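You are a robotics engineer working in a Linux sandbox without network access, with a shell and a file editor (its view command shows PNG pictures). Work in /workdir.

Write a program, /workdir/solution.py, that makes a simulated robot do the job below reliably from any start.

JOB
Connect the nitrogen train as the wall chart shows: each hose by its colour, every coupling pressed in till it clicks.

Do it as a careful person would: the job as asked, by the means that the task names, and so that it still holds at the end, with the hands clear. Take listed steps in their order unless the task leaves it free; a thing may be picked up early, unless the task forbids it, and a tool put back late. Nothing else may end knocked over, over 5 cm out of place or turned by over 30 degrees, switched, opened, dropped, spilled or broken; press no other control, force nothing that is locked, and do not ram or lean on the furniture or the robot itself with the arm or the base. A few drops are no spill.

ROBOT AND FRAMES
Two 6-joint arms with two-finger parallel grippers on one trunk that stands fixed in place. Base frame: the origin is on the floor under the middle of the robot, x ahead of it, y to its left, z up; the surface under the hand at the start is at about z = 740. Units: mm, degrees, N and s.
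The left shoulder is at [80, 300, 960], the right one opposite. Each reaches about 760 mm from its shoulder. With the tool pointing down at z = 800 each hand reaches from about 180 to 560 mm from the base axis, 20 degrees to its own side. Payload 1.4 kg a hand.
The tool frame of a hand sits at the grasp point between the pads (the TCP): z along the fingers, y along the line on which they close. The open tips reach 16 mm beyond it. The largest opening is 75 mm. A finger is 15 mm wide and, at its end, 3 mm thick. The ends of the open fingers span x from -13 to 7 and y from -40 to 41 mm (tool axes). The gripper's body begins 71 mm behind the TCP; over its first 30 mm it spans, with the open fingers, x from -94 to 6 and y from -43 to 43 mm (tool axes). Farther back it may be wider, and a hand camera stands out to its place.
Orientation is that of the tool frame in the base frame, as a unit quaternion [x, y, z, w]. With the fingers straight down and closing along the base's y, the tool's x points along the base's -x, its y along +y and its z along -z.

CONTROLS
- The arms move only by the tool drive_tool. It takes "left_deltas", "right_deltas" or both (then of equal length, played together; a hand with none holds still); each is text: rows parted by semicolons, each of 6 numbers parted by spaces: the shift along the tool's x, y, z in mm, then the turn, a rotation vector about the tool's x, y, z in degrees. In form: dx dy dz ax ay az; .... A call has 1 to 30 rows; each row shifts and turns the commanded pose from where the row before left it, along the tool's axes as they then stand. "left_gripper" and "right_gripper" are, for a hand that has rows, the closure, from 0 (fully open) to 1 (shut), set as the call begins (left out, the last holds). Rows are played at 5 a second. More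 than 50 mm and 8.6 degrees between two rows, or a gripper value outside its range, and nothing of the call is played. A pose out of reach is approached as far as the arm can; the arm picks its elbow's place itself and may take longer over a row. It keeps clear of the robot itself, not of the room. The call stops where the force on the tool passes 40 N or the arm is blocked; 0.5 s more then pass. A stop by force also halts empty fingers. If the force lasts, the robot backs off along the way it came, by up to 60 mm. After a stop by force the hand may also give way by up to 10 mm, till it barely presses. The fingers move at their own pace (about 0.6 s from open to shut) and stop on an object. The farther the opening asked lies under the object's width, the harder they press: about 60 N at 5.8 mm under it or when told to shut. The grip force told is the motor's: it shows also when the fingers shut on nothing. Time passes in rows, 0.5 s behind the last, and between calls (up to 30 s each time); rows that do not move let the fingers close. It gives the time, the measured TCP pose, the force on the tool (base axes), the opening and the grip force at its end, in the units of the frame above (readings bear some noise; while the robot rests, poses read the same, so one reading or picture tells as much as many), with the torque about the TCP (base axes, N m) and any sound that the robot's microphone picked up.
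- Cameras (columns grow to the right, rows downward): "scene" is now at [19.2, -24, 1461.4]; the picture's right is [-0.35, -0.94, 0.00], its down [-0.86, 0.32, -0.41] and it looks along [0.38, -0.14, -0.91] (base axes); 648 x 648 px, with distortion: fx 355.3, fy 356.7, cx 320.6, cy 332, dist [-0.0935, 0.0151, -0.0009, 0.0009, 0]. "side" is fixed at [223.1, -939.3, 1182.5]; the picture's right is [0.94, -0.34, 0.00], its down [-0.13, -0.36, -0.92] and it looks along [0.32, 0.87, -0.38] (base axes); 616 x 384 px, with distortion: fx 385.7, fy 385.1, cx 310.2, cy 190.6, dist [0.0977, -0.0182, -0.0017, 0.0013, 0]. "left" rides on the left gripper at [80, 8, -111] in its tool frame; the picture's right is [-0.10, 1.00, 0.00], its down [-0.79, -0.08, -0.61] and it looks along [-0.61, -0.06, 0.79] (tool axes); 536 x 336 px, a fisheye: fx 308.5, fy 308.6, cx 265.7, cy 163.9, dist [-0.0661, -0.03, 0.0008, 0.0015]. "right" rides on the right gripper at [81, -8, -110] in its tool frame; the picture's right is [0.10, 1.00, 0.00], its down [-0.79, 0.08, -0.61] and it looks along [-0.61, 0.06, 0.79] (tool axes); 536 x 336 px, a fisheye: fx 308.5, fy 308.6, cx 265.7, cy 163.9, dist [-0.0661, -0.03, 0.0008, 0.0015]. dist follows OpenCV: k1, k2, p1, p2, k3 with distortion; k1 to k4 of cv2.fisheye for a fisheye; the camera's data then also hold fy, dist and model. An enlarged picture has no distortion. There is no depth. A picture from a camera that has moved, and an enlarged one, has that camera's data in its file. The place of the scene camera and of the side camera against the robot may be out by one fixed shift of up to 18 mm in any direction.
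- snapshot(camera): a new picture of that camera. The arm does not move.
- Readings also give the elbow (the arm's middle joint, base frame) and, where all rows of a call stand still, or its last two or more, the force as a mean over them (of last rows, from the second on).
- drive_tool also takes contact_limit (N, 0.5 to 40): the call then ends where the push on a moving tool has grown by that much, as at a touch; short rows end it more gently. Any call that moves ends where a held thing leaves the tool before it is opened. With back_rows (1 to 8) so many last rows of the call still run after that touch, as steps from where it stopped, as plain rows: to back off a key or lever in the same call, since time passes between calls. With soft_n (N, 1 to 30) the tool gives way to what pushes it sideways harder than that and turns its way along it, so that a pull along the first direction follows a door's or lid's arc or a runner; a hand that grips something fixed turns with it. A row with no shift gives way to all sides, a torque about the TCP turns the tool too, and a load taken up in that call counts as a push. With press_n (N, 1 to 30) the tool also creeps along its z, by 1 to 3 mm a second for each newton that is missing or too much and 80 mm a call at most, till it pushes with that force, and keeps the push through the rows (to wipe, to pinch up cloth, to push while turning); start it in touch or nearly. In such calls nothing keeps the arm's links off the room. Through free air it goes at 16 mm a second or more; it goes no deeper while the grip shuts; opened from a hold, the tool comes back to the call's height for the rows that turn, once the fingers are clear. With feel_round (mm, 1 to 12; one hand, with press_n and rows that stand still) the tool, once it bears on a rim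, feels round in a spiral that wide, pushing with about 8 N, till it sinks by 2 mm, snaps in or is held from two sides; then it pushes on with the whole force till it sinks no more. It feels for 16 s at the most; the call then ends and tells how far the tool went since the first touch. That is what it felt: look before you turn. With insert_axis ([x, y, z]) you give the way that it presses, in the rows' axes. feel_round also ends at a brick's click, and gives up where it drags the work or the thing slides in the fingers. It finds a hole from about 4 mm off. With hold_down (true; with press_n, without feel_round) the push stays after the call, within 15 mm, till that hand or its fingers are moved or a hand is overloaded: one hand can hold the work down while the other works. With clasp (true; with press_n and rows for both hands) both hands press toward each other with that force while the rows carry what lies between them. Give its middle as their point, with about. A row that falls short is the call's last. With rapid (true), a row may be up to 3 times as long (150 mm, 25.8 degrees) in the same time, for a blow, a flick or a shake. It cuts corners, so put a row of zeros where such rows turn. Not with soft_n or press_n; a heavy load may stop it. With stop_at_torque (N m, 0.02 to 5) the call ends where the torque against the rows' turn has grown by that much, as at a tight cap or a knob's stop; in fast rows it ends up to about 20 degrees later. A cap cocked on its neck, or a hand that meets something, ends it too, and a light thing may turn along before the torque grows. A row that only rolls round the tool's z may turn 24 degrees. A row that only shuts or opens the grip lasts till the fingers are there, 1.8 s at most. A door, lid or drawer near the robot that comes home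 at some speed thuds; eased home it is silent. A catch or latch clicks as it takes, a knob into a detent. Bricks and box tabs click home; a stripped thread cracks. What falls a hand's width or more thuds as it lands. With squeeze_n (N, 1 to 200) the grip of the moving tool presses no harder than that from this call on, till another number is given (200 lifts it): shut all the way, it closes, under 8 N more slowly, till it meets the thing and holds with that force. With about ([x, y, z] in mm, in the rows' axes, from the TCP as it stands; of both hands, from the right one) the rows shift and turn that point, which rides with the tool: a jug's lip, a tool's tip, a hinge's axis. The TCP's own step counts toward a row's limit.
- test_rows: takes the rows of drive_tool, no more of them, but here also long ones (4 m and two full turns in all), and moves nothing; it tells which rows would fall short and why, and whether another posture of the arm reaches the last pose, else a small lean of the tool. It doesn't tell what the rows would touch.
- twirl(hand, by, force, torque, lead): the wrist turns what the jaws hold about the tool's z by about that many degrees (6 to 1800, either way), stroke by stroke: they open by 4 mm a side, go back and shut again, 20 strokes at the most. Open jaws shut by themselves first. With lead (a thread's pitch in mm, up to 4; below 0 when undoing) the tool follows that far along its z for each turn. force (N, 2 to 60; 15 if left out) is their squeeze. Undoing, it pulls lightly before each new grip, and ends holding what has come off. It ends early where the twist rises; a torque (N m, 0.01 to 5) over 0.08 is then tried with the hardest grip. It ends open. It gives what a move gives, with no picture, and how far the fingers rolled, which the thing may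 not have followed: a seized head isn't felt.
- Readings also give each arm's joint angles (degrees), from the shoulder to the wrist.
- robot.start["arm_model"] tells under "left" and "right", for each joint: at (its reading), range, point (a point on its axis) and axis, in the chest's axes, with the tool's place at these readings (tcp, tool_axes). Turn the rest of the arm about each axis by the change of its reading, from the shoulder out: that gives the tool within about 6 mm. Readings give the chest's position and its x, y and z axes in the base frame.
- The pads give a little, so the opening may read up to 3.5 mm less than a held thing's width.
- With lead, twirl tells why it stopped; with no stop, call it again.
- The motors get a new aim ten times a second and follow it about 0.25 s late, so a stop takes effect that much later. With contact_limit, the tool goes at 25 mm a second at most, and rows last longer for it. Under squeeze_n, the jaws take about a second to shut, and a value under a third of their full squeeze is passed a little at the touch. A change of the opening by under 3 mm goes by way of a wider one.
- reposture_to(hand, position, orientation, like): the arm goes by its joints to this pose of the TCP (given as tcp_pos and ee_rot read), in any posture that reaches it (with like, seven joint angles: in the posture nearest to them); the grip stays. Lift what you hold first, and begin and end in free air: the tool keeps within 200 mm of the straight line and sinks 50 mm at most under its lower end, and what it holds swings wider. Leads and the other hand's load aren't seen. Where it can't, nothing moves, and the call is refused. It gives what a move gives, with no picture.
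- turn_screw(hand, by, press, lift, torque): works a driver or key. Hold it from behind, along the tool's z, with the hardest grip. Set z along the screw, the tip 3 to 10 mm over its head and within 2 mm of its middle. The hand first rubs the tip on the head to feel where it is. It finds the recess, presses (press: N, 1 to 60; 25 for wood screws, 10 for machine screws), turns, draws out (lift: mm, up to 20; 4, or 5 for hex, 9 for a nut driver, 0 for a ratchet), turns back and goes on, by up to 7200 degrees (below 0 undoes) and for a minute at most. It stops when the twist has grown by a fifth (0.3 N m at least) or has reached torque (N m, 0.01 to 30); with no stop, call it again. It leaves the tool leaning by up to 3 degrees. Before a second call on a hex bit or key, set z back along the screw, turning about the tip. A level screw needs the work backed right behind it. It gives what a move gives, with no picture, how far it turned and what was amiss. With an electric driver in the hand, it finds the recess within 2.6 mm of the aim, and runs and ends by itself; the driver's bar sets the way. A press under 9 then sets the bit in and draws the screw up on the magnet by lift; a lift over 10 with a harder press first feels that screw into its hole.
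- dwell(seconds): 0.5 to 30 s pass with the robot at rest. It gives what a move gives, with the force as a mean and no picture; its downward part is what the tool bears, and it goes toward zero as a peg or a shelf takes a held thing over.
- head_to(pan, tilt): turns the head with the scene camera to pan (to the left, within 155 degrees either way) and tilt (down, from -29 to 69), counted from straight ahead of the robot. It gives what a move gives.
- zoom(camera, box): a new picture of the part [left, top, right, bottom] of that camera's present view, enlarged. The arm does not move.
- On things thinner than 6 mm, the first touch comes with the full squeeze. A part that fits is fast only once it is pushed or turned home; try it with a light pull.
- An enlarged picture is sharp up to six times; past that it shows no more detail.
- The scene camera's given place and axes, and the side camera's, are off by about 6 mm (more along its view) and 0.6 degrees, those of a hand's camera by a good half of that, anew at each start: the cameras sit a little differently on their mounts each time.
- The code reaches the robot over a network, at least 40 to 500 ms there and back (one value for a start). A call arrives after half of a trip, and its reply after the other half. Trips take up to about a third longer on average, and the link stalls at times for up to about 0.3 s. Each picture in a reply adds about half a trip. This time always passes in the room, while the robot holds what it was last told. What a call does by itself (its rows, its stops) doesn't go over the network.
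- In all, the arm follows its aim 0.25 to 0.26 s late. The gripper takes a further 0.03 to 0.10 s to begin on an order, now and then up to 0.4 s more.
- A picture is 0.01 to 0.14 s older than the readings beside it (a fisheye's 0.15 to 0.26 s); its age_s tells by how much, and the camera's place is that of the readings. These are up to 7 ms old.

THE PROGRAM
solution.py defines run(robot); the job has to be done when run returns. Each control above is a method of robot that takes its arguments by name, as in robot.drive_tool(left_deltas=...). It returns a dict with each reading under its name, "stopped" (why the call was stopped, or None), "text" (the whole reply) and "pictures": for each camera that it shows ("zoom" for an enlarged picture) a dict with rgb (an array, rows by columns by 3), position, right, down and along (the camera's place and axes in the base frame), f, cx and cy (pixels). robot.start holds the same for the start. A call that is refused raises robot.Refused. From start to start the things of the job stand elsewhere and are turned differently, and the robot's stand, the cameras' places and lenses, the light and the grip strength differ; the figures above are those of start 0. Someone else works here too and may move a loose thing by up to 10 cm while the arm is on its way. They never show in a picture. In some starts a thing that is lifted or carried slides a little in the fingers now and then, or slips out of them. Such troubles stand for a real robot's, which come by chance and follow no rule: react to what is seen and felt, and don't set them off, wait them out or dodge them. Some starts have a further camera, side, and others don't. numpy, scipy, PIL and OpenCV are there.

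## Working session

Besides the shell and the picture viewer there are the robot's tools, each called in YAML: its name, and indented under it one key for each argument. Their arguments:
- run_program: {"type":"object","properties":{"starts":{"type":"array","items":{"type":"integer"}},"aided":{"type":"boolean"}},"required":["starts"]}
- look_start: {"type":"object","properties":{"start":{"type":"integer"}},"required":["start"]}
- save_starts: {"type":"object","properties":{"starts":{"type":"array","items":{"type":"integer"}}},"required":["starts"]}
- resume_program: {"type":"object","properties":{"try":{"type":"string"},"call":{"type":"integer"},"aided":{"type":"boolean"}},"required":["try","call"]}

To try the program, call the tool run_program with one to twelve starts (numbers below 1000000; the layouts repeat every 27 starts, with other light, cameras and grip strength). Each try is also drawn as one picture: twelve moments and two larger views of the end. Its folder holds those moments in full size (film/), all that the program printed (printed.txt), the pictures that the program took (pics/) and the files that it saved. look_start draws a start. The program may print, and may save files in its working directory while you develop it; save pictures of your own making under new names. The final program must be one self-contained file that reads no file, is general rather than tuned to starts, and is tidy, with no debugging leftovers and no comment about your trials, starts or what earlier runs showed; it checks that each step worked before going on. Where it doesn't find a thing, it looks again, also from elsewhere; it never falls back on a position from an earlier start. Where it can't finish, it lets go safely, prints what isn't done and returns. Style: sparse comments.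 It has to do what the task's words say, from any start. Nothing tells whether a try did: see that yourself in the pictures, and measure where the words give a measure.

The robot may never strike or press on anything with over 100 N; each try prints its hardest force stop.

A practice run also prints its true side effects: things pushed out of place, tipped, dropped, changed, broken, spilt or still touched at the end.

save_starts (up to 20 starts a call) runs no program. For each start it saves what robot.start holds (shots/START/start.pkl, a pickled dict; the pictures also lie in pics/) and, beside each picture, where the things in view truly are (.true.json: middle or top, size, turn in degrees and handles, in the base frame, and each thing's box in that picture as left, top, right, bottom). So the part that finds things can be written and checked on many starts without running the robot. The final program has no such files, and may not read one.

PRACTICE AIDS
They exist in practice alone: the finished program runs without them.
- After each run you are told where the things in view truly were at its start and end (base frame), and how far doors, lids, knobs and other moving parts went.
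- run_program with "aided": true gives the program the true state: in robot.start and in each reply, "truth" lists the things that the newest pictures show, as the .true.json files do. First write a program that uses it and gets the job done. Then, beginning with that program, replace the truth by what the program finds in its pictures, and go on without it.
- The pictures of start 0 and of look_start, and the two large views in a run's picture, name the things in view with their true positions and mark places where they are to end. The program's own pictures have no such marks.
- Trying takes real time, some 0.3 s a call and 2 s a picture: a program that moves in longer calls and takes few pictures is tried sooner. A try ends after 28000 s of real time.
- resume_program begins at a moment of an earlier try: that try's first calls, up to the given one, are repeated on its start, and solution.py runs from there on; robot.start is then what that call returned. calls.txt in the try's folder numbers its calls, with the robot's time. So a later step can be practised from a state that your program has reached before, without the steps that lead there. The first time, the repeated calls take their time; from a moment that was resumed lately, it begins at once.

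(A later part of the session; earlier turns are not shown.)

```bash
cd /workdir && cat src/a_geom.py src/d_arm.py
```

```text
from collections import Counter
from contextlib import suppress
from dataclasses import dataclass
from functools import cache, partial
from itertools import combinations, islice, permutations, product

import cv2
import numpy as np
from scipy import ndimage
from scipy.optimize import least_squares, linear_sum_assignment
from scipy.spatial.transform import Rotation

TABLE = 740.0
UP = np.array([0.0, 0.0, 1.0])


def pose(R, p):
    T = np.eye(4)
    T[:3, :3], T[:3, 3] = R, p
    return T


def rot(vec):
    """Rotation matrix of a rotation vector in degrees."""
    return cv2.Rodrigues(np.radians(np.asarray(vec, float)))[0]


def level(place, heading):
    return pose(rot([0, 0, heading]), place)


def raised(T, height):
    return pose(T[:3, :3], T[:3, 3] + height * UP)


def shift(x, y=0.0, z=0.0):
    return pose(np.eye(3), [x, y, z])


def flat(points):
    """Points as x + iy."""
    return points[..., 0] + 1j * points[..., 1]


def lifted(points, z):
    return np.stack(np.broadcast_arrays(points.real, points.imag, z), -1)


def rotvec(R):
    return Rotation.from_matrix(R).as_rotvec(degrees=True)


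def inv(T):
    return pose(T[:3, :3].T, -T[:3, :3].T @ T[:3, 3])


def apply(T, points):
    return np.asarray(points, float) @ T[:3, :3].T + T[:3, 3]


def unit(v):
    return v / np.linalg.norm(v, axis=-1, keepdims=True)


def nudged(T, d):
    """T shifted by d[:3] and turned about its own origin by d[3:], both in the outer axes."""
    return pose(rot(d[3:]) @ T[:3, :3], T[:3, 3] + d[:3])


def gap(A, B):
    """The nudge that takes pose A to pose B."""
    return np.r_[B[:3, 3] - A[:3, 3], rotvec(B[:3, :3] @ A[:3, :3].T)]


def wrap(angle):
    return (angle + 180) % 360 - 180


class View:
    """A picture with its camera; T is the camera's pose, which a better estimate may replace."""

    def __init__(self, data):
        self.rgb = np.ascontiguousarray(data["rgb"])
        self.h, self.w = self.rgb.shape[:2]
        axes = np.array([data["right"], data["down"], data["along"]], float).T
        self.T = pose(Rotation.from_matrix(axes).as_matrix(), data["position"])
        self.f = np.array([data["f"], data.get("fy", data["f"])])
        self.c = np.array([data["cx"], data["cy"]])
        self.dist = data.get("dist")
        self.fisheye = data.get("model") == "fisheye"

    def pixels(self, X):
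        """Pixels of points given in the camera's own axes."""
        if self.fisheye:
            r = np.maximum(np.hypot(X[..., 0], X[..., 1]), 1e-9)
            t = np.minimum(np.arctan2(r, X[..., 2]), 1.35)
            k = self.dist
            t2 = t * t
            x = X[..., :2] * (t * (1 + t2 * (k[0] + t2 * (k[1] + t2 * (k[2] + t2 * k[3])))) / r)[..., None]
        else:
            x = X[..., :2] / np.maximum(X[..., 2:], 1e-3)
            if self.dist is not None:
                r2 = np.minimum((x * x).sum(-1, keepdims=True), 2.0)
                x = x * (1 + self.dist[0] * r2 + self.dist[1] * r2 * r2)
        return x * self.f + self.c

    def project(self, points, T=None):
        return self.pixels(apply(inv(self.T if T is None else T), points))

    def inside(self, uv, margin=1):
        return ((uv[..., 0] >= margin) & (uv[..., 0] <= self.w - 1 - margin)
                & (uv[..., 1] >= margin) & (uv[..., 1] <= self.h - 1 - margin))

    def sample(self, uv, image=None):
        image = self.rgb if image is None else image
        return cv2.remap(image, uv.astype(np.float32), None, cv2.INTER_LINEAR, borderMode=cv2.BORDER_REPLICATE)


def mosaic(views, points):
    """The views' colours at a grid of points, each from the view that has it most central."""
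    out = np.zeros(points.shape[:2] + (3,), np.uint8)
    best = np.zeros(points.shape[:2])
    for view in views:
        uv = view.project(points)
        depth = np.minimum(np.minimum(uv[..., 0], view.w - 1 - uv[..., 0]),
                           np.minimum(uv[..., 1], view.h - 1 - uv[..., 1]))
        take = depth > best
        out[take] = view.sample(uv)[take]
        best[take] = depth[take]
    return out, best > 0


def grid(origin, across, down, width, height):
    u, v = np.meshgrid(np.arange(width), np.arange(height))
    return origin + u[..., None] * np.asarray(across, float) + v[..., None] * np.asarray(down, float)


def on_level(eye, points, z):
    """Where the rays from the eye through the points meet the height z."""
    d = points - eye
    return eye + d * ((z - eye[2]) / d[..., 2])[..., None]


STIFFNESS = np.array([80.0, 80, 80, 10, 10, 10])
FRICTION = np.array([0.28, 0.7, 0.55, 0.55, 0.42, 0.42])
JOINTS, MOST_LOAD = [0, 1, 3, 4, 5, 6], 4.5
SPREAD = np.r_[[3.0] * 6, 20, 20, 8, 5, 5, 6, 3, 3, 6, 0.4, 0.4, 0.4]


def attitude(yaw, tilt):
    """Fingers pointing down, swung forward by tilt towards the heading yaw."""
    return rot([0, 0, yaw]) @ rot([0, 180 - tilt, 0])


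class Link:
    """Calls the robot and keeps its newest readings and the sounds it heard."""

    def __init__(self, robot):
        self.robot, self.now, self.sounds = robot, robot.start, []

    def __call__(self, name, **arguments):
        try:
            reply = getattr(self.robot, name)(**arguments)
        except self.robot.Refused as refusal:
            raise Trouble(f"{name} was refused: {refusal}") from refusal
        if "left_tcp_pos" in reply:
            self.now = reply
        if reply.get("heard"):
            self.sounds.append(str(reply["heard"]))
        return reply

    def heard(self, *words):
        return any(word in sound for sound in self.sounds for word in words)

    def snapshot(self, camera):
        return View(self("snapshot", camera=camera)["pictures"][camera])

    def zoom(self, camera, whole, middle, half):
        half = int(min(half, whole.w / 2, whole.h / 2))
        u, v = (int(np.clip(m, half, size - half)) for m, size in zip(middle, (whole.w, whole.h)))
        return View(self("zoom", camera=camera, box=[u - half, v - half, u + half, v + half])["pictures"]["zoom"])


class Arm:
    """One arm. chain() is the tool's pose as the motors tell it; tool() is the calibrated pose."""

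    def __init__(self, link, side):
        self.link, self.side, self.sign = link, side, 1 if side == "left" else -1
        start = link.now
        model = start["arm_model"][side]
        chest = pose(np.array(start["chest axes"]).T, start["chest position"])
        self.zero, self.range = np.array(model["at"])[JOINTS], np.array(model["range"])[JOINTS]
        self.axes = unit(np.array(model["axis"])[JOINTS] @ chest[:3, :3].T)
        self.points = apply(chest, np.array(model["point"])[JOINTS])
        self.twists = np.zeros((6, 4, 4))
        for S, axis, point in zip(self.twists, self.axes, self.points):
            S[:3, :3], S[:3, 3] = np.cross(np.eye(3), axis), np.cross(point, axis)
        self.home = chest @ pose(Rotation.from_matrix(np.array(model["tool_axes"]).T).as_matrix(), model["tcp"])
        self.whole = View(start["pictures"][side])
        self.given_mount = inv(self.home) @ self.whole.T
        self.errors, self.local, self.verdicts = np.zeros(len(SPREAD)), np.zeros(6), []
        self.rest = np.array([-47.0, -5, 100, 80, 90, 0])
        self.resync()

    def reading(self, name):
        return self.link.now[f"{self.side}_{name}"]

    def read_pose(self):
        return pose(Rotation.from_quat(self.reading("ee_rot")).as_matrix(), self.reading("tcp_pos"))

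    def joints(self):
        return self.invert(self.read_pose(), np.array(self.reading("joint angles"))[JOINTS])[0]

    def resync(self):
        self.aim, self.load, self.pull, self.adrift = self.joints(), np.zeros(6), 0.0, True

    def anchor(self):
        """Makes the commanded pose known exactly. The hand has to be in free air."""
        if self.adrift:
            self.resync()
            T = self.chain(self.aim)
            self.link("reposture_to", hand=self.side, position=T[:3, 3].tolist(),
                      orientation=Rotation.from_matrix(T[:3, :3]).as_quat().tolist(), like=self.reading("joint angles"))
            self.adrift = False

    def links(self, q):
        angles = np.radians(q - self.zero)[..., None, None]
        turns = np.eye(4) + np.sin(angles) * self.twists + (1 - np.cos(angles)) * (self.twists @ self.twists)
        for i in range(1, 6):
            turns[..., i, :, :] = turns[..., i - 1, :, :] @ turns[..., i, :, :]
        return turns

    def chain(self, q):
        return self.links(q)[..., 5, :, :] @ self.home

    def jacobian(self, q):
        """Millimetres and degrees of the tool for each degree of a joint."""
        links = self.links(q)
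        axes = np.einsum("ijk,ik->ij", links[:, :3, :3], self.axes)
        points = np.einsum("ijk,ik->ij", links[:, :3, :3], self.points) + links[:, :3, 3]
        return np.vstack([np.radians(np.cross(axes, (links[5] @ self.home)[:3, 3] - points)).T, axes.T])

    def invert(self, T, q):
        for _ in range(25):
            miss = gap(self.chain(q), T)
            if np.abs(miss).max() < 0.005:
                return q, True
            J = self.jacobian(q)
            step = np.linalg.solve(J.T @ J + 1e-3 * np.eye(6), J.T @ miss)
            q = q + step / max(1, np.abs(step).max() / 20)
        return q, False

    def modelled(self, q, errors):
        T = self.chain(q + errors[:6]) @ pose(np.eye(3), errors[9:12])
        T[..., :3, 3] += errors[6:9]
        return T

    def mount(self, errors=None):
        errors = self.errors if errors is None else errors
        return self.given_mount @ pose(rot(errors[15:18]), errors[12:15])

    def tool(self, q=None):
        return nudged(self.modelled(self.joints() if q is None else q, self.errors), self.local)

    def solve(self, T, near=None, margin=2.0):
        """The joint readings that put the tool at T, or None."""
        T = nudged(T, -self.local - np.r_[self.errors[6:9], 0, 0, 0]) @ pose(np.eye(3), -self.errors[9:12])
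        if near is None:
            x, y = T[:2, 3] - self.points[0, :2]
            near = np.array([-self.sign * np.degrees(np.arctan2(y, x)), 15, 125, 30, 90, 0])
        q, found = self.invert(T, near)
        q = q - self.errors[:6]
        return q if found and np.all((q > self.range[:, 0] + margin) & (q < self.range[:, 1] - margin)) else None

    def rows(self, path, start):
        poses = self.chain(np.array([start, *path]))
        steps = [inv(a) @ b for a, b in zip(poses, poses[1:])]
        return "; ".join(" ".join(f"{x:.3f}" for x in [*T[:3, 3], *rotvec(T[:3, :3])]) for T in steps)

    def between(self, a, b, step=40.0, turn=7.0):
        """Joint values from a to b, at most a step and a turn of the tool apart."""
        poses = self.chain(np.linspace(a, b, 9))
        longest = np.max([np.linalg.norm(gap(A, B).reshape(2, 3), axis=1) for A, B in zip(poses, poses[1:])], 0)
        return list(np.linspace(a, b, 1 + int(np.ceil(8 * max(longest[0] / step, longest[1] / turn, 0.01))))[1:])

    def play(self, waypoints, step=40.0, **options):
        """Commands the joints through the waypoints."""
        path = []
        for q in waypoints:
            q = np.clip(q, self.range[:, 0] + 0.3, self.range[:, 1] - 0.3)
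            path += self.between(path[-1] if path else self.aim, q, step)
        for i in range(0, len(path), 30):
            reply = self.link("drive_tool", **{f"{self.side}_deltas": self.rows(path[i:i + 30], self.aim)}, **options)
            self.aim = path[i:i + 30][-1]
            if reply["stopped"] or "out of reach" in reply["text"]:
                self.resync()
                raise Trouble(f"the {self.side} arm: {reply['stopped'] or 'out of reach'}")

    def bending(self, q):
        """The degrees by which each joint yields to a newton along each axis."""
        return np.degrees(np.degrees(self.jacobian(q)[:3].T) / 1000 / STIFFNESS[:, None])

    def weigh(self):
        """Updates how far a load, such as a hose's pull, bends the joints beyond their friction, and its force."""
        q = self.joints()
        lag = self.aim - q
        self.load = np.clip(self.load, lag - FRICTION, lag + FRICTION)
        self.pull = np.linalg.norm(np.linalg.lstsq(np.vstack([self.bending(q), 0.15 * np.eye(3)]),
                                                   np.r_[self.load, 0, 0, 0], rcond=None)[0])
        self.load *= min(1, MOST_LOAD / max(self.pull, 1e-6))

    def follow(self, path, step=40.0, **options):
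        """Plays a path of joint values, leading each joint by its load and friction."""
        path = np.array([self.joints(), *path])
        lead = np.zeros(6)
        aims = []
        for a, b in zip(path, path[1:]):
            lead = np.clip(lead + 5 * (b - a) * FRICTION, -FRICTION, FRICTION)
            aims.append(b + lead + self.load)
        self.play(aims, step, **options)
        self.weigh()

    def straight(self, poses, step):
        """Joint values along straight lines from the tool's pose through the poses."""
        path, T = [self.joints()], self.tool()
        for goal in poses:
            d = gap(T, goal)
            count = int(np.ceil(max(np.linalg.norm(d[:3]) / step, np.linalg.norm(d[3:]) / 6, 0.1)))
            for share in np.linspace(0, 1, count + 1)[1:]:
                path.append(self.solve(nudged(T, d * share), path[-1], margin=0.0))
                if path[-1] is None:
                    raise Trouble(f"the {self.side} arm can't follow its way")
            T = goal
        return path[1:]

    def move(self, *poses, step=25.0, **options):
        self.follow(self.straight(poses, step), 45.0, **options)

    def creep(self, T, gain):
        """A short move that learns the lag of each joint that slides, for the next move in the same direction."""
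        start, load, path = self.joints(), self.load, self.straight([T], 2.5)
        self.follow(path, 45.0)
        q, way = self.joints(), path[-1] - start
        slid = (np.abs(way) > 0.25) & ((q - start) * np.sign(way) > 0.1)
        self.load = np.where(slid, load + gain * (path[-1] - q), self.load)

    def haul(self, poses, limit):
        """Moves through the poses stretch by stretch, and goes back if the load pulls harder than the limit."""
        path = [self.joints(), *self.straight(poses, 17)]
        for i in range(1, len(path), 5):
            self.follow(path[i:i + 5], 45.0)
            if self.pull > limit:
                self.load = np.zeros(6)
                self.play(path[i::-1], 25.0)
                raise Trouble("the hose is caught")

    def settle(self, T, tolerance, point=(0, 0, 0), tries=8):
        """Works a point of the tool to its place in T, though the joints stick and slip. Returns the miss."""
        goal, extra = apply(T, point), np.zeros(6)
        for _ in range(tries):
            q = self.joints()
            here = self.tool(q)
            miss = goal - apply(here, point)
            if np.all(np.abs(miss) <= tolerance):
                break
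            J = self.jacobian(q)
            J[:3] += np.radians(np.cross(J[3:].T, here[:3, :3] @ point)).T
            weights = 1 / np.r_[tolerance, 1.5, 1.5, 1.5]
            want = np.r_[miss, gap(here, T)[3:]] * weights
            step = min((self.fewest(J * weights[:, None], want, list(free)) for n in (1, 2, 3)
                        for free in combinations(range(6), n)), key=lambda option: option[0])[1]
            self.play([q + self.load + step + np.sign(step) * (0.8 * FRICTION + extra)])
            self.weigh()
            extra = np.where((step != 0) & ((self.joints() - q) * np.sign(step) < 0.1), extra + 0.1, 0)
        return apply(self.tool(), point) - goal

    @staticmethod
    def fewest(J, want, free):
        """The expected miss and the step when only some joints move, each with its own scatter."""
        step = np.zeros(6)
        step[free] = np.linalg.lstsq(J[:, free], want, rcond=None)[0]
        return np.sum((J @ step - want) ** 2) + np.sum((0.2 * J[:, free]) ** 2), step

    def press(self, *stages):
        """Goes through stages (pose, force): the joints are led by as much as the force will bend them."""
        aims = []
        for T, force in stages:
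            q = self.solve(T, self.joints(), margin=0.0)
            if q is None:
                raise Trouble(f"the {self.side} arm can't reach there")
            aims.append(q + self.load + self.bending(q) @ force)
        self.play(aims, 24.0)

    def aim_here(self):
        """Stops leading the joints, so that the hand stays put when it lets go of its load."""
        if np.abs(self.aim - self.joints()).max() > 1:
            self.play([self.joints()])
        self.load = np.zeros(6)

    def grip(self, opening, **options):
        self.play([self.aim] * 3, **{f"{self.side}_gripper": 1 - opening / 75}, **options)
        return self.reading("gripper_width")

    def spares_robot(self, T):
        """Whether the hand's camera stays clear of the robot's own platform with the tool at T."""
        T = nudged(T, np.array([-6, 0, -4, 0, 0, 0]))
        camera = (T @ self.mount())[::2, 3]
        if camera[0] > 250:
            return True
        for known, clear in self.verdicts:
            if np.all(camera >= known - 1 if clear else camera <= known + 1):
                return clear
        path = [self.solve(raised(T, height)) for height in (120, 50, 0)]
        if any(q is None for q in path):
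            return False
        clear = "fall short" not in self.link("test_rows", **{f"{self.side}_deltas": self.rows(path, self.aim)})["text"]
        self.verdicts.append((camera, clear))
        return clear
```

```bash
cd /workdir && cat src/b_row.py src/c_bench.py src/c_chart.py
```

```text
PORT_Z, PITCH, HALF_GAP, WALL = 782.0, 135.0, 26.0, 190.0
RING_R, HOLE_R = 9.7, 3.75
AXIS_Z, TIP, HEX, COLLAR, SEATED = TABLE + 7.5, 30.5, 10.5, 18.5, 12.0


class Trouble(Exception):
    """A step did not work."""


def ring_peaks(views, points, least):
    """Centres and scores of the port rings on a grid of points with 0.5 mm spacing."""
    image, seen = mosaic(views, points)
    r = np.hypot(*np.mgrid[-24:25, -24:25]) / 2
    ring = np.clip((RING_R - r) * 2 + 0.5, 0, 1) * np.clip((r - HOLE_R) * 2 + 0.5, 0, 1)
    m = cv2.matchTemplate(image.min(2).astype(np.float32), ring.astype(np.float32), cv2.TM_CCOEFF_NORMED)
    m[~ndimage.minimum_filter(seen, 41)[24:-24, 24:-24]] = 0
    centres, scores = [], []
    for i, j in np.argwhere(((m == ndimage.maximum_filter(m, 31)) & (m > least))[1:-1, 1:-1]) + 1:
        di, dj = (0.5 * (a - b) / min(a + b - 2 * m[i, j], -1e-6)
                  for a, b in ((m[i - 1, j], m[i + 1, j]), (m[i, j - 1], m[i, j + 1])))
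        centres.append(points[i + 24, j + 24] + di * (points[1, 0] - points[0, 0]) + dj * (points[0, 1] - points[0, 0]))
        scores.append(m[i, j])
    return np.reshape(centres, (-1, 3)), np.array(scores)


class Row:
    """The row of boxes. Its frame has x into the faces, y along them to the left and z as the base."""

    def __init__(self, views):
        eye = views[0].T[:3, 3]
        spots = self.first_look(views, eye)
        self.box = np.r_[0, np.cumsum(-np.diff(spots[:, 1]) > 67)]
        side = np.array([(np.sum(self.box[i:] == b) - np.sum(self.box[:i + 1] == b)) for i, b in enumerate(self.box)])
        self.y = side * HALF_GAP - self.box * PITCH
        flat = np.c_[0 * self.y, self.y]

        def misfit(p):
            c, s = np.cos(p[2]), np.sin(p[2])
            return (flat @ [[c, s], [-s, c]] + p[:2] - eye[:2] - p[3] * (spots[:, :2] - eye[:2])).ravel()

        fit = least_squares(misfit, [spots[0, 0], spots[0, 1], 0, 1])
        if np.abs(fit.fun).max() > 4 or abs(fit.x[3] - 1) > 0.05:
            raise Trouble("the ports do not form a regular row")
        self.T = pose(rot([0, 0, np.degrees(fit.x[2])]), [fit.x[0], fit.x[1], 0])
        self.eye_lift = (fit.x[3] - 1) * (eye[2] - PORT_Z)
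        self.ports = apply(self.T, np.c_[flat, np.full(len(flat), PORT_Z)])
        self.inward, self.left = self.T[:3, 0], self.T[:3, 1]
        self.yaw = np.degrees(fit.x[2])

    @staticmethod
    def first_look(views, eye):
        """The rings from left to right, by the camera's given place."""
        planes = (grid(np.array([x, 600, 900.0]), [0, -0.5, 0], [0, 0, -0.5], 2600, 500) for x in (450, 510, 570))
        spots, scores = (np.concatenate(part) for part in zip(*(ring_peaks(views, plane, 0.6) for plane in planes)))
        if len(spots) < 4:
            raise Trouble("the ports are not in view")
        x, y, _ = on_level(eye, spots, PORT_Z).T
        lines = ([slope, x[i] - slope * y[i]] for i in range(len(x)) for slope in np.arange(-0.2, 0.2, 0.005))
        near = max((np.abs(np.polyval(line, y) - x) < 3 for line in lines), key=lambda near: np.sum(scores[near] - 0.55))
        slope, x0 = np.polyfit(y[near], x[near], 1)
        plane = grid(np.array([x0 + 600 * slope, 600, PORT_Z + 30]), unit(np.array([slope, 1, 0])) * -0.5,
                     [0, 0, -0.5], 2600, 120)
        spots, _ = ring_peaks(views, plane, 0.72)
        if len(spots) < 4:
            raise Trouble("the ports are not in view")
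        return on_level(eye, spots[np.argsort(-spots[:, 1])], PORT_Z)

    def face(self, y, z, width, height, step=0.5, depth=0.0):
        """A grid on the faces' plane from its upper left corner, in the row's frame."""
        return grid(apply(self.T, [depth, y, z]), -step * self.left, -step * UP, int(width / step), int(height / step))

    def ahead(self, points):
        """How far points lie in front of the faces."""
        return (self.T[:3, 3] - points) @ self.inward

    def along(self, points):
        """How far points lie to the left in the row's frame."""
        return (points - self.T[:3, 3]) @ self.left

    def before(self, port, ahead, up=0.0, aside=0.0):
        """A coupling's pose on a port's axis, its tip so far ahead of the ring."""
        return level(self.ports[port] - (TIP + ahead) * self.inward + up * UP + aside * self.left, self.yaw)

    def depth(self, T):
        """How far the tip of a coupling at T reaches behind the rings."""
        return -self.ahead(apply(T, [TIP, 0, 0]))


TINTS = {"red": (33, 0.9), "yellow": (85, 1.2), "green": (173, 0.58), "blue": (241, 0.7)}


def colour_shares(rgb, ground):
    """How much each pixel shows each hose colour, judged against the colour of the ground."""
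    level = (rgb.astype(np.float32) + 4) / (np.asarray(ground, np.float32) + 4)
    r, g, b = np.moveaxis(np.log(level), -1, 0)
    x, y = (r - g) / 2 ** 0.5, (r + g - 2 * b) / 6 ** 0.5
    hue, depth, value = np.degrees(np.arctan2(y, x)), np.hypot(x, y), level.max(-1)
    shares = {name: np.clip((depth / full - 0.22) / 0.36, 0, 1) * (np.abs(wrap(hue - middle)) < 26) * (value > 0.15)
              for name, (middle, full) in TINTS.items()}
    shares["black"] = np.clip((0.72 - value) / 0.27, 0, 1) * np.clip((0.3 - depth) / 0.1, 0, 1)
    return {name: share.astype(np.float32) for name, share in shares.items()}


def patch(along, across, step=1.5):
    """Points that fill a rectangle in a coupling's frame."""
    spans = [np.linspace(a, b, 1 + max(1, round((b - a) / step))) for a, b in (along, across)]
    return np.stack(np.meshgrid(*spans), -1).reshape(-1, 2)


def around(shifts, turns):
    return np.stack(np.meshgrid(shifts, shifts, turns), -1).reshape(-1, 3)


class Coupling:
    """A coupling, loose or in a port. Its frame sits in the middle of the coloured sleeve, x towards the stem."""

    def __init__(self, colour, T, score, port=None):
        self.colour, self.T, self.score, self.port = colour, T, score, port

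    @property
    def place(self):
        return self.T[:3, 3]

    @property
    def heading(self):
        return np.degrees(np.arctan2(self.T[1, 0], self.T[0, 0]))

    def seen_in(self, view):
        """This coupling as a close view shows it."""
        pixels = view.rgb.reshape(-1, 3)[::37]
        grey = pixels.min(1)
        shares = colour_shares(view.rgb, np.median(pixels[grey >= np.percentile(grey, 70)], 0))
        own = shares[self.colour]
        covered = np.maximum(own, 0.6 * np.max([s for name, s in shares.items() if name != "black"], 0))

        def best(changes):
            places = self.place + changes * [1, 1, 0]
            angles = np.radians(self.heading + changes[:, 2])
            along = np.c_[np.cos(angles), np.sin(angles), 0 * angles]
            across = unit(np.cross(places - view.T[:3, 3], along))
            frames = np.stack([along, across, np.cross(across, along)], 1)

            def mean(image, points, height):
                points = np.c_[points, np.full(len(points), height)]
                return view.sample(view.project(places[:, None] + points @ frames), image).mean(1)

            beside = np.vstack([patch((-9, 9), (side * 9.5, side * 11.5), 3) for side in (1, -1)])
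            behind = np.vstack([patch((-27, -23), (side * 5.5, side * 7.5)) for side in (1, -1)])
            scores = (0.5 * mean(covered, patch((-10, 9), (-7.5, 7.5), 2.5), 0) - 0.4 * mean(own, beside, 0)
                      + 0.3 * mean(covered, patch((4, 10), (-3, 3)), 7.5) - 0.15 * mean(own, behind, 0)
                      + 0.2 * mean(covered, patch((-18, -12), (-4, 4), 2), 0)
                      - (0.05 if self.colour == "black" else 0.3) * mean(own, patch((12, 17), (-3, 3)), 7.5))
            prior = ((changes / [35, 35, 60]) ** 2).sum(1)
            return changes[np.argmax(scores - prior)], scores[np.argmax(scores - prior)]

        rough, _ = best(around(np.arange(-8, 9, 2), np.arange(-12, 13, 4)))
        change, score = best(rough + around(np.arange(-1.5, 1.6, 0.5), np.arange(-3, 4, 1.5)))
        return Coupling(self.colour, level(self.place + change * [1, 1, 0], self.heading + change[2]), score)


class Bench:
    """The bench from above, a pixel to the millimetre, with its hoses and loose couplings."""

    BODY = np.vstack([patch((-9.5, 9.5), (-7, 7)), patch((-17, -11), (-4, 4)), patch((-25, -19), (-1.5, 1.5))])
    NUT = patch((12.5, 17.5), (-6, 6))
    BESIDE = np.vstack([patch(along, across, step) * [1, side] for side in (1, -1) for along, across, step in (
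        ((-9, 9), (10, 12), 3), ((-19, -12.5), (6.5, 9), 1.3), ((-25, -20.5), (5, 8), 1.5), ((21, 27), (5.5, 8), 2))])
    TAIL = np.vstack([patch((-s, -s + 0.1), (18 - s, s - 18), (s - 18) / 5)[::2] for s in (30, 36, 42)])

    def __init__(self, views, row):
        self.views, self.row, self.eye = views, row, views[0].T[:3, 3]
        self.corner = apply(row.T, [4, row.y[0] + 200, AXIS_Z])
        points = grid(self.corner, -row.left, -row.inward, int(row.y[0] - row.y[-1]) + 400, 340)
        self.image, self.seen = mosaic(views, points)
        self.image = cv2.GaussianBlur(self.image, (0, 0), 0.5)
        coarse = cv2.medianBlur(cv2.resize(self.image, None, fx=0.25, fy=0.25, interpolation=cv2.INTER_AREA), 17)
        ground = cv2.resize(coarse, self.image.shape[1::-1])
        self.ground = np.median(self.image[30:200][self.seen[30:200]], 0)
        self.shares = colour_shares(self.image, np.maximum(ground, 0.7 * self.ground))
        dark = np.median((self.shares["black"] * self.seen)[150:, 150:-150], axis=1) > 0.2
        self.depth = 150 + (dark.argmax() if dark.any() else len(dark))
        self.shares["black"][:6] = self.shares["black"][self.depth - 5:] = 0
        wide = cv2.morphologyEx(self.shares["black"], cv2.MORPH_OPEN, np.ones((29, 29), np.uint8))
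        self.hidden = ndimage.maximum_filter((wide > 0.5) | ~self.seen, 5)
        for share in self.shares.values():
            share[self.hidden] = 0
        self.hoses = np.max(list(self.shares.values()), 0)

    def pixels(self, points):
        """Columns and rows of points given as x + iy."""
        d = (flat(self.corner) - points) / flat(self.row.inward)
        return np.stack([d.imag, d.real], -1).astype(np.float32)

    def at(self, image, points):
        uv = self.pixels(points).reshape(len(points), -1, 2)
        return cv2.remap(image, uv, None, cv2.INTER_LINEAR, borderMode=cv2.BORDER_REPLICATE).reshape(points.shape)

    def apparent(self, points):
        """Where points that may lie higher appear on the bench."""
        return flat(on_level(self.eye, points, AXIS_Z))

    def sample(self, image, poses, points):
        """The image at the points of each pose (x, y, heading)."""
        poses = np.atleast_2d(poses)
        return self.at(image, flat(poses)[:, None] + np.exp(1j * np.radians(poses[:, 2:])) * flat(points))

    def couplings(self, colour):
        own = self.shares[colour]
        covered = np.maximum(own, 0.6 * self.hoses)

        def best(poses):
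            tail = self.sample(covered, poses, self.TAIL).reshape(len(poses), 3, -1).max(2).mean(1)
            scores = (self.sample(covered, poses, self.BODY).mean(1) - 0.25 * (1 - tail)
                      - 0.5 * self.sample(own, poses, self.BESIDE).mean(1)
                      - (0.06 if colour == "black" else 0.25) * self.sample(own, poses, self.NUT).mean(1))
            return poses[scores.argmax()], scores.max()

        thick = cv2.GaussianBlur(own, (0, 0), 4.5)
        spots = np.argwhere((thick == ndimage.maximum_filter(thick, 9)) & (thick > 0.45))
        found = []
        for i, j in sorted(spots, key=lambda spot: -thick[tuple(spot)])[:20]:
            start = (self.corner - j * self.row.left - i * self.row.inward)[:2]
            rough, _ = best(np.r_[start, 0] + around(np.arange(-8, 9, 2), np.arange(0, 360, 12)))
            found.append(best(rough + around(np.arange(-2, 2.1, 0.5), np.arange(-12, 13, 2))))
        kept = []
        for (x, y, heading), score in sorted(found, key=lambda f: -f[1]):
            if score > 0.5 and all(np.hypot(*(c.place[:2] - [x, y])) > 14 for c in kept):
                kept.append(Coupling(colour, level([x, y, AXIS_Z], heading), score))
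        return kept

    def in_port(self, port, colour):
        """A coupling of this colour in a port, as deep as fits best; its score tells whether it is there."""
        row, place = self.row, self.row.ports[port]
        corner = place + 17 * row.left + 10 * row.inward
        image = mosaic(self.views, grid(corner, -row.left / 2, -row.inward / 2, 69, 144))[0]
        angles = np.linspace(0, 6.3, 24)[:, None]
        rim = np.cos(angles) * row.left + np.sin(angles) * UP

        def silhouette(*cylinders):
            shape = np.zeros(image.shape[:2], np.float32)
            for *span, radius in cylinders:
                points = np.vstack([place - ahead * row.inward + radius * rim for ahead in span])
                uv = 2 * (corner - on_level(self.eye, points, PORT_Z)) @ np.c_[row.left, row.inward]
                cv2.fillConvexPoly(shape, cv2.convexHull(np.int32(8 * uv)), 1, shift=3)
            return cv2.GaussianBlur(shape, (0, 0), 1)

        share = colour_shares(image, self.ground)[colour]
        shape = silhouette((0 if colour == "black" else 8.7, 27.3, 8.2), (27, 35.3, 5), (35, 70, 3))[6:114, 6:63]
        weight = np.ones_like(share)
        if colour == "black":
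            # Black shows well against the ring and the bench, but hardly against the face.
            grey = image.mean(2, dtype=np.float32) / self.ground.mean(dtype=np.float32)
            behind = np.maximum(np.minimum(grey[:, :7].mean(1), grey[:, -7:].mean(1))[:, None], 0.7 * silhouette((0, 0, 8.5)))
            weight = np.clip(behind / 0.35 - 0.9, 0.1, 1)
            share = np.clip((0.95 - grey / behind) / 0.35, 0, 1)
        sums = [cv2.matchTemplate(weight * a, b, cv2.TM_CCORR) for a, b in ((share, shape), (share, 0 * shape + 1), (1, shape))]
        match = 2 * sums[0] / (sums[1] + sums[2])
        out = (match.max(1).argmax() - 6) / 2
        return Coupling(colour, row.before(port, out - SEATED), match.max(), port)


def lettering(ink):
    """The writing in a strip, cut to its bounds and stretched to one size, so that a dot product compares two."""
    rows, columns = (np.flatnonzero((ink > 0.5).sum(axis) > 1) for axis in (1, 0))
    if min(len(rows), len(columns)) < 6:
        raise Trouble("a label can't be made out")
    word = cv2.resize(ink[rows[0]:rows[-1] + 1, columns[0]:columns[-1] + 1], (96, 16), interpolation=cv2.INTER_AREA)
    word = cv2.GaussianBlur(word, (0, 0), 1.2)
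    return unit((word - word.mean(1, keepdims=True)).ravel())


def inked(grey):
    """A strip with light writing, scaled from 0 for its ground to 1 for its letters."""
    ground, letters = np.percentile(grey, (35, 96))
    return np.float32(np.clip((grey - ground) / max(letters - ground, 1), 0, 1))


def port_labels(views, row):
    """For each port, the name on its box and the word over its ring."""
    def label(y, top, width, height):
        return lettering(inked(mosaic(views, row.face(y + width / 2, PORT_Z + top, width, height))[0][..., :2].mean(2)))

    return [(label(-box * PITCH, 43, 98, 19), label(y, 24, 34, 13.5)) for box, y in zip(row.box, row.y)]


def chart_entry(grey):
    """The name and the last word of an entry on the chart."""
    ink = inked(-grey)
    columns = np.flatnonzero((ink > 0.5).sum(0) > 1)
    if len(columns) < 20:
        raise Trouble("the chart can't be made out")
    split = columns[np.argmax(np.diff(columns) * (columns[1:] > columns.mean()))] + 3
    return lettering(ink[:, :split]), lettering(ink[:, split:])


def read_chart(wall, faces, row):
    """For each colour of the chart's arrows, the two ports whose labels read as the entries beside it."""
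    image, seen = mosaic(wall, row.face(row.y.mean() + 500, 1350, 1000, 450, 1, WALL))
    colours, entries = [], []
    for colour, share in colour_shares(image, np.median(image[seen], 0)).items():
        solid = ndimage.binary_fill_holes((share > 0.5) & seen)
        parts = ndimage.label(solid)[0]
        sizes = np.bincount(parts[ndimage.minimum_filter(solid, 13)], minlength=1)
        if sizes.max() > 200:
            rows, columns = ndimage.find_objects(parts)[sizes.argmax() - 1]
            length, line = columns.stop - columns.start, image[rows].mean(2)
            entries += [chart_entry(line[:, max(0, columns.start - int(1.6 * length)):columns.start - 4]),
                        chart_entry(line[:, columns.stop + 5:columns.stop + int(1.54 * length)])]
            colours.append(colour)
    if len(entries) != len(row.y):
        raise Trouble("the chart's entries and the ports do not tally")
    labels = port_labels(faces, row)
    likeness = np.array([[(name @ box, word @ over) for box, over in labels] for name, word in entries])
    which, ports = linear_sum_assignment(likeness.sum(2), maximize=True)
    if likeness[which, ports].min() < 0.5:
        raise Trouble("the chart's entries do not match the labels")
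    return {colour: tuple(sorted(map(int, pair))) for colour, pair in zip(colours, ports.reshape(-1, 2))}
```

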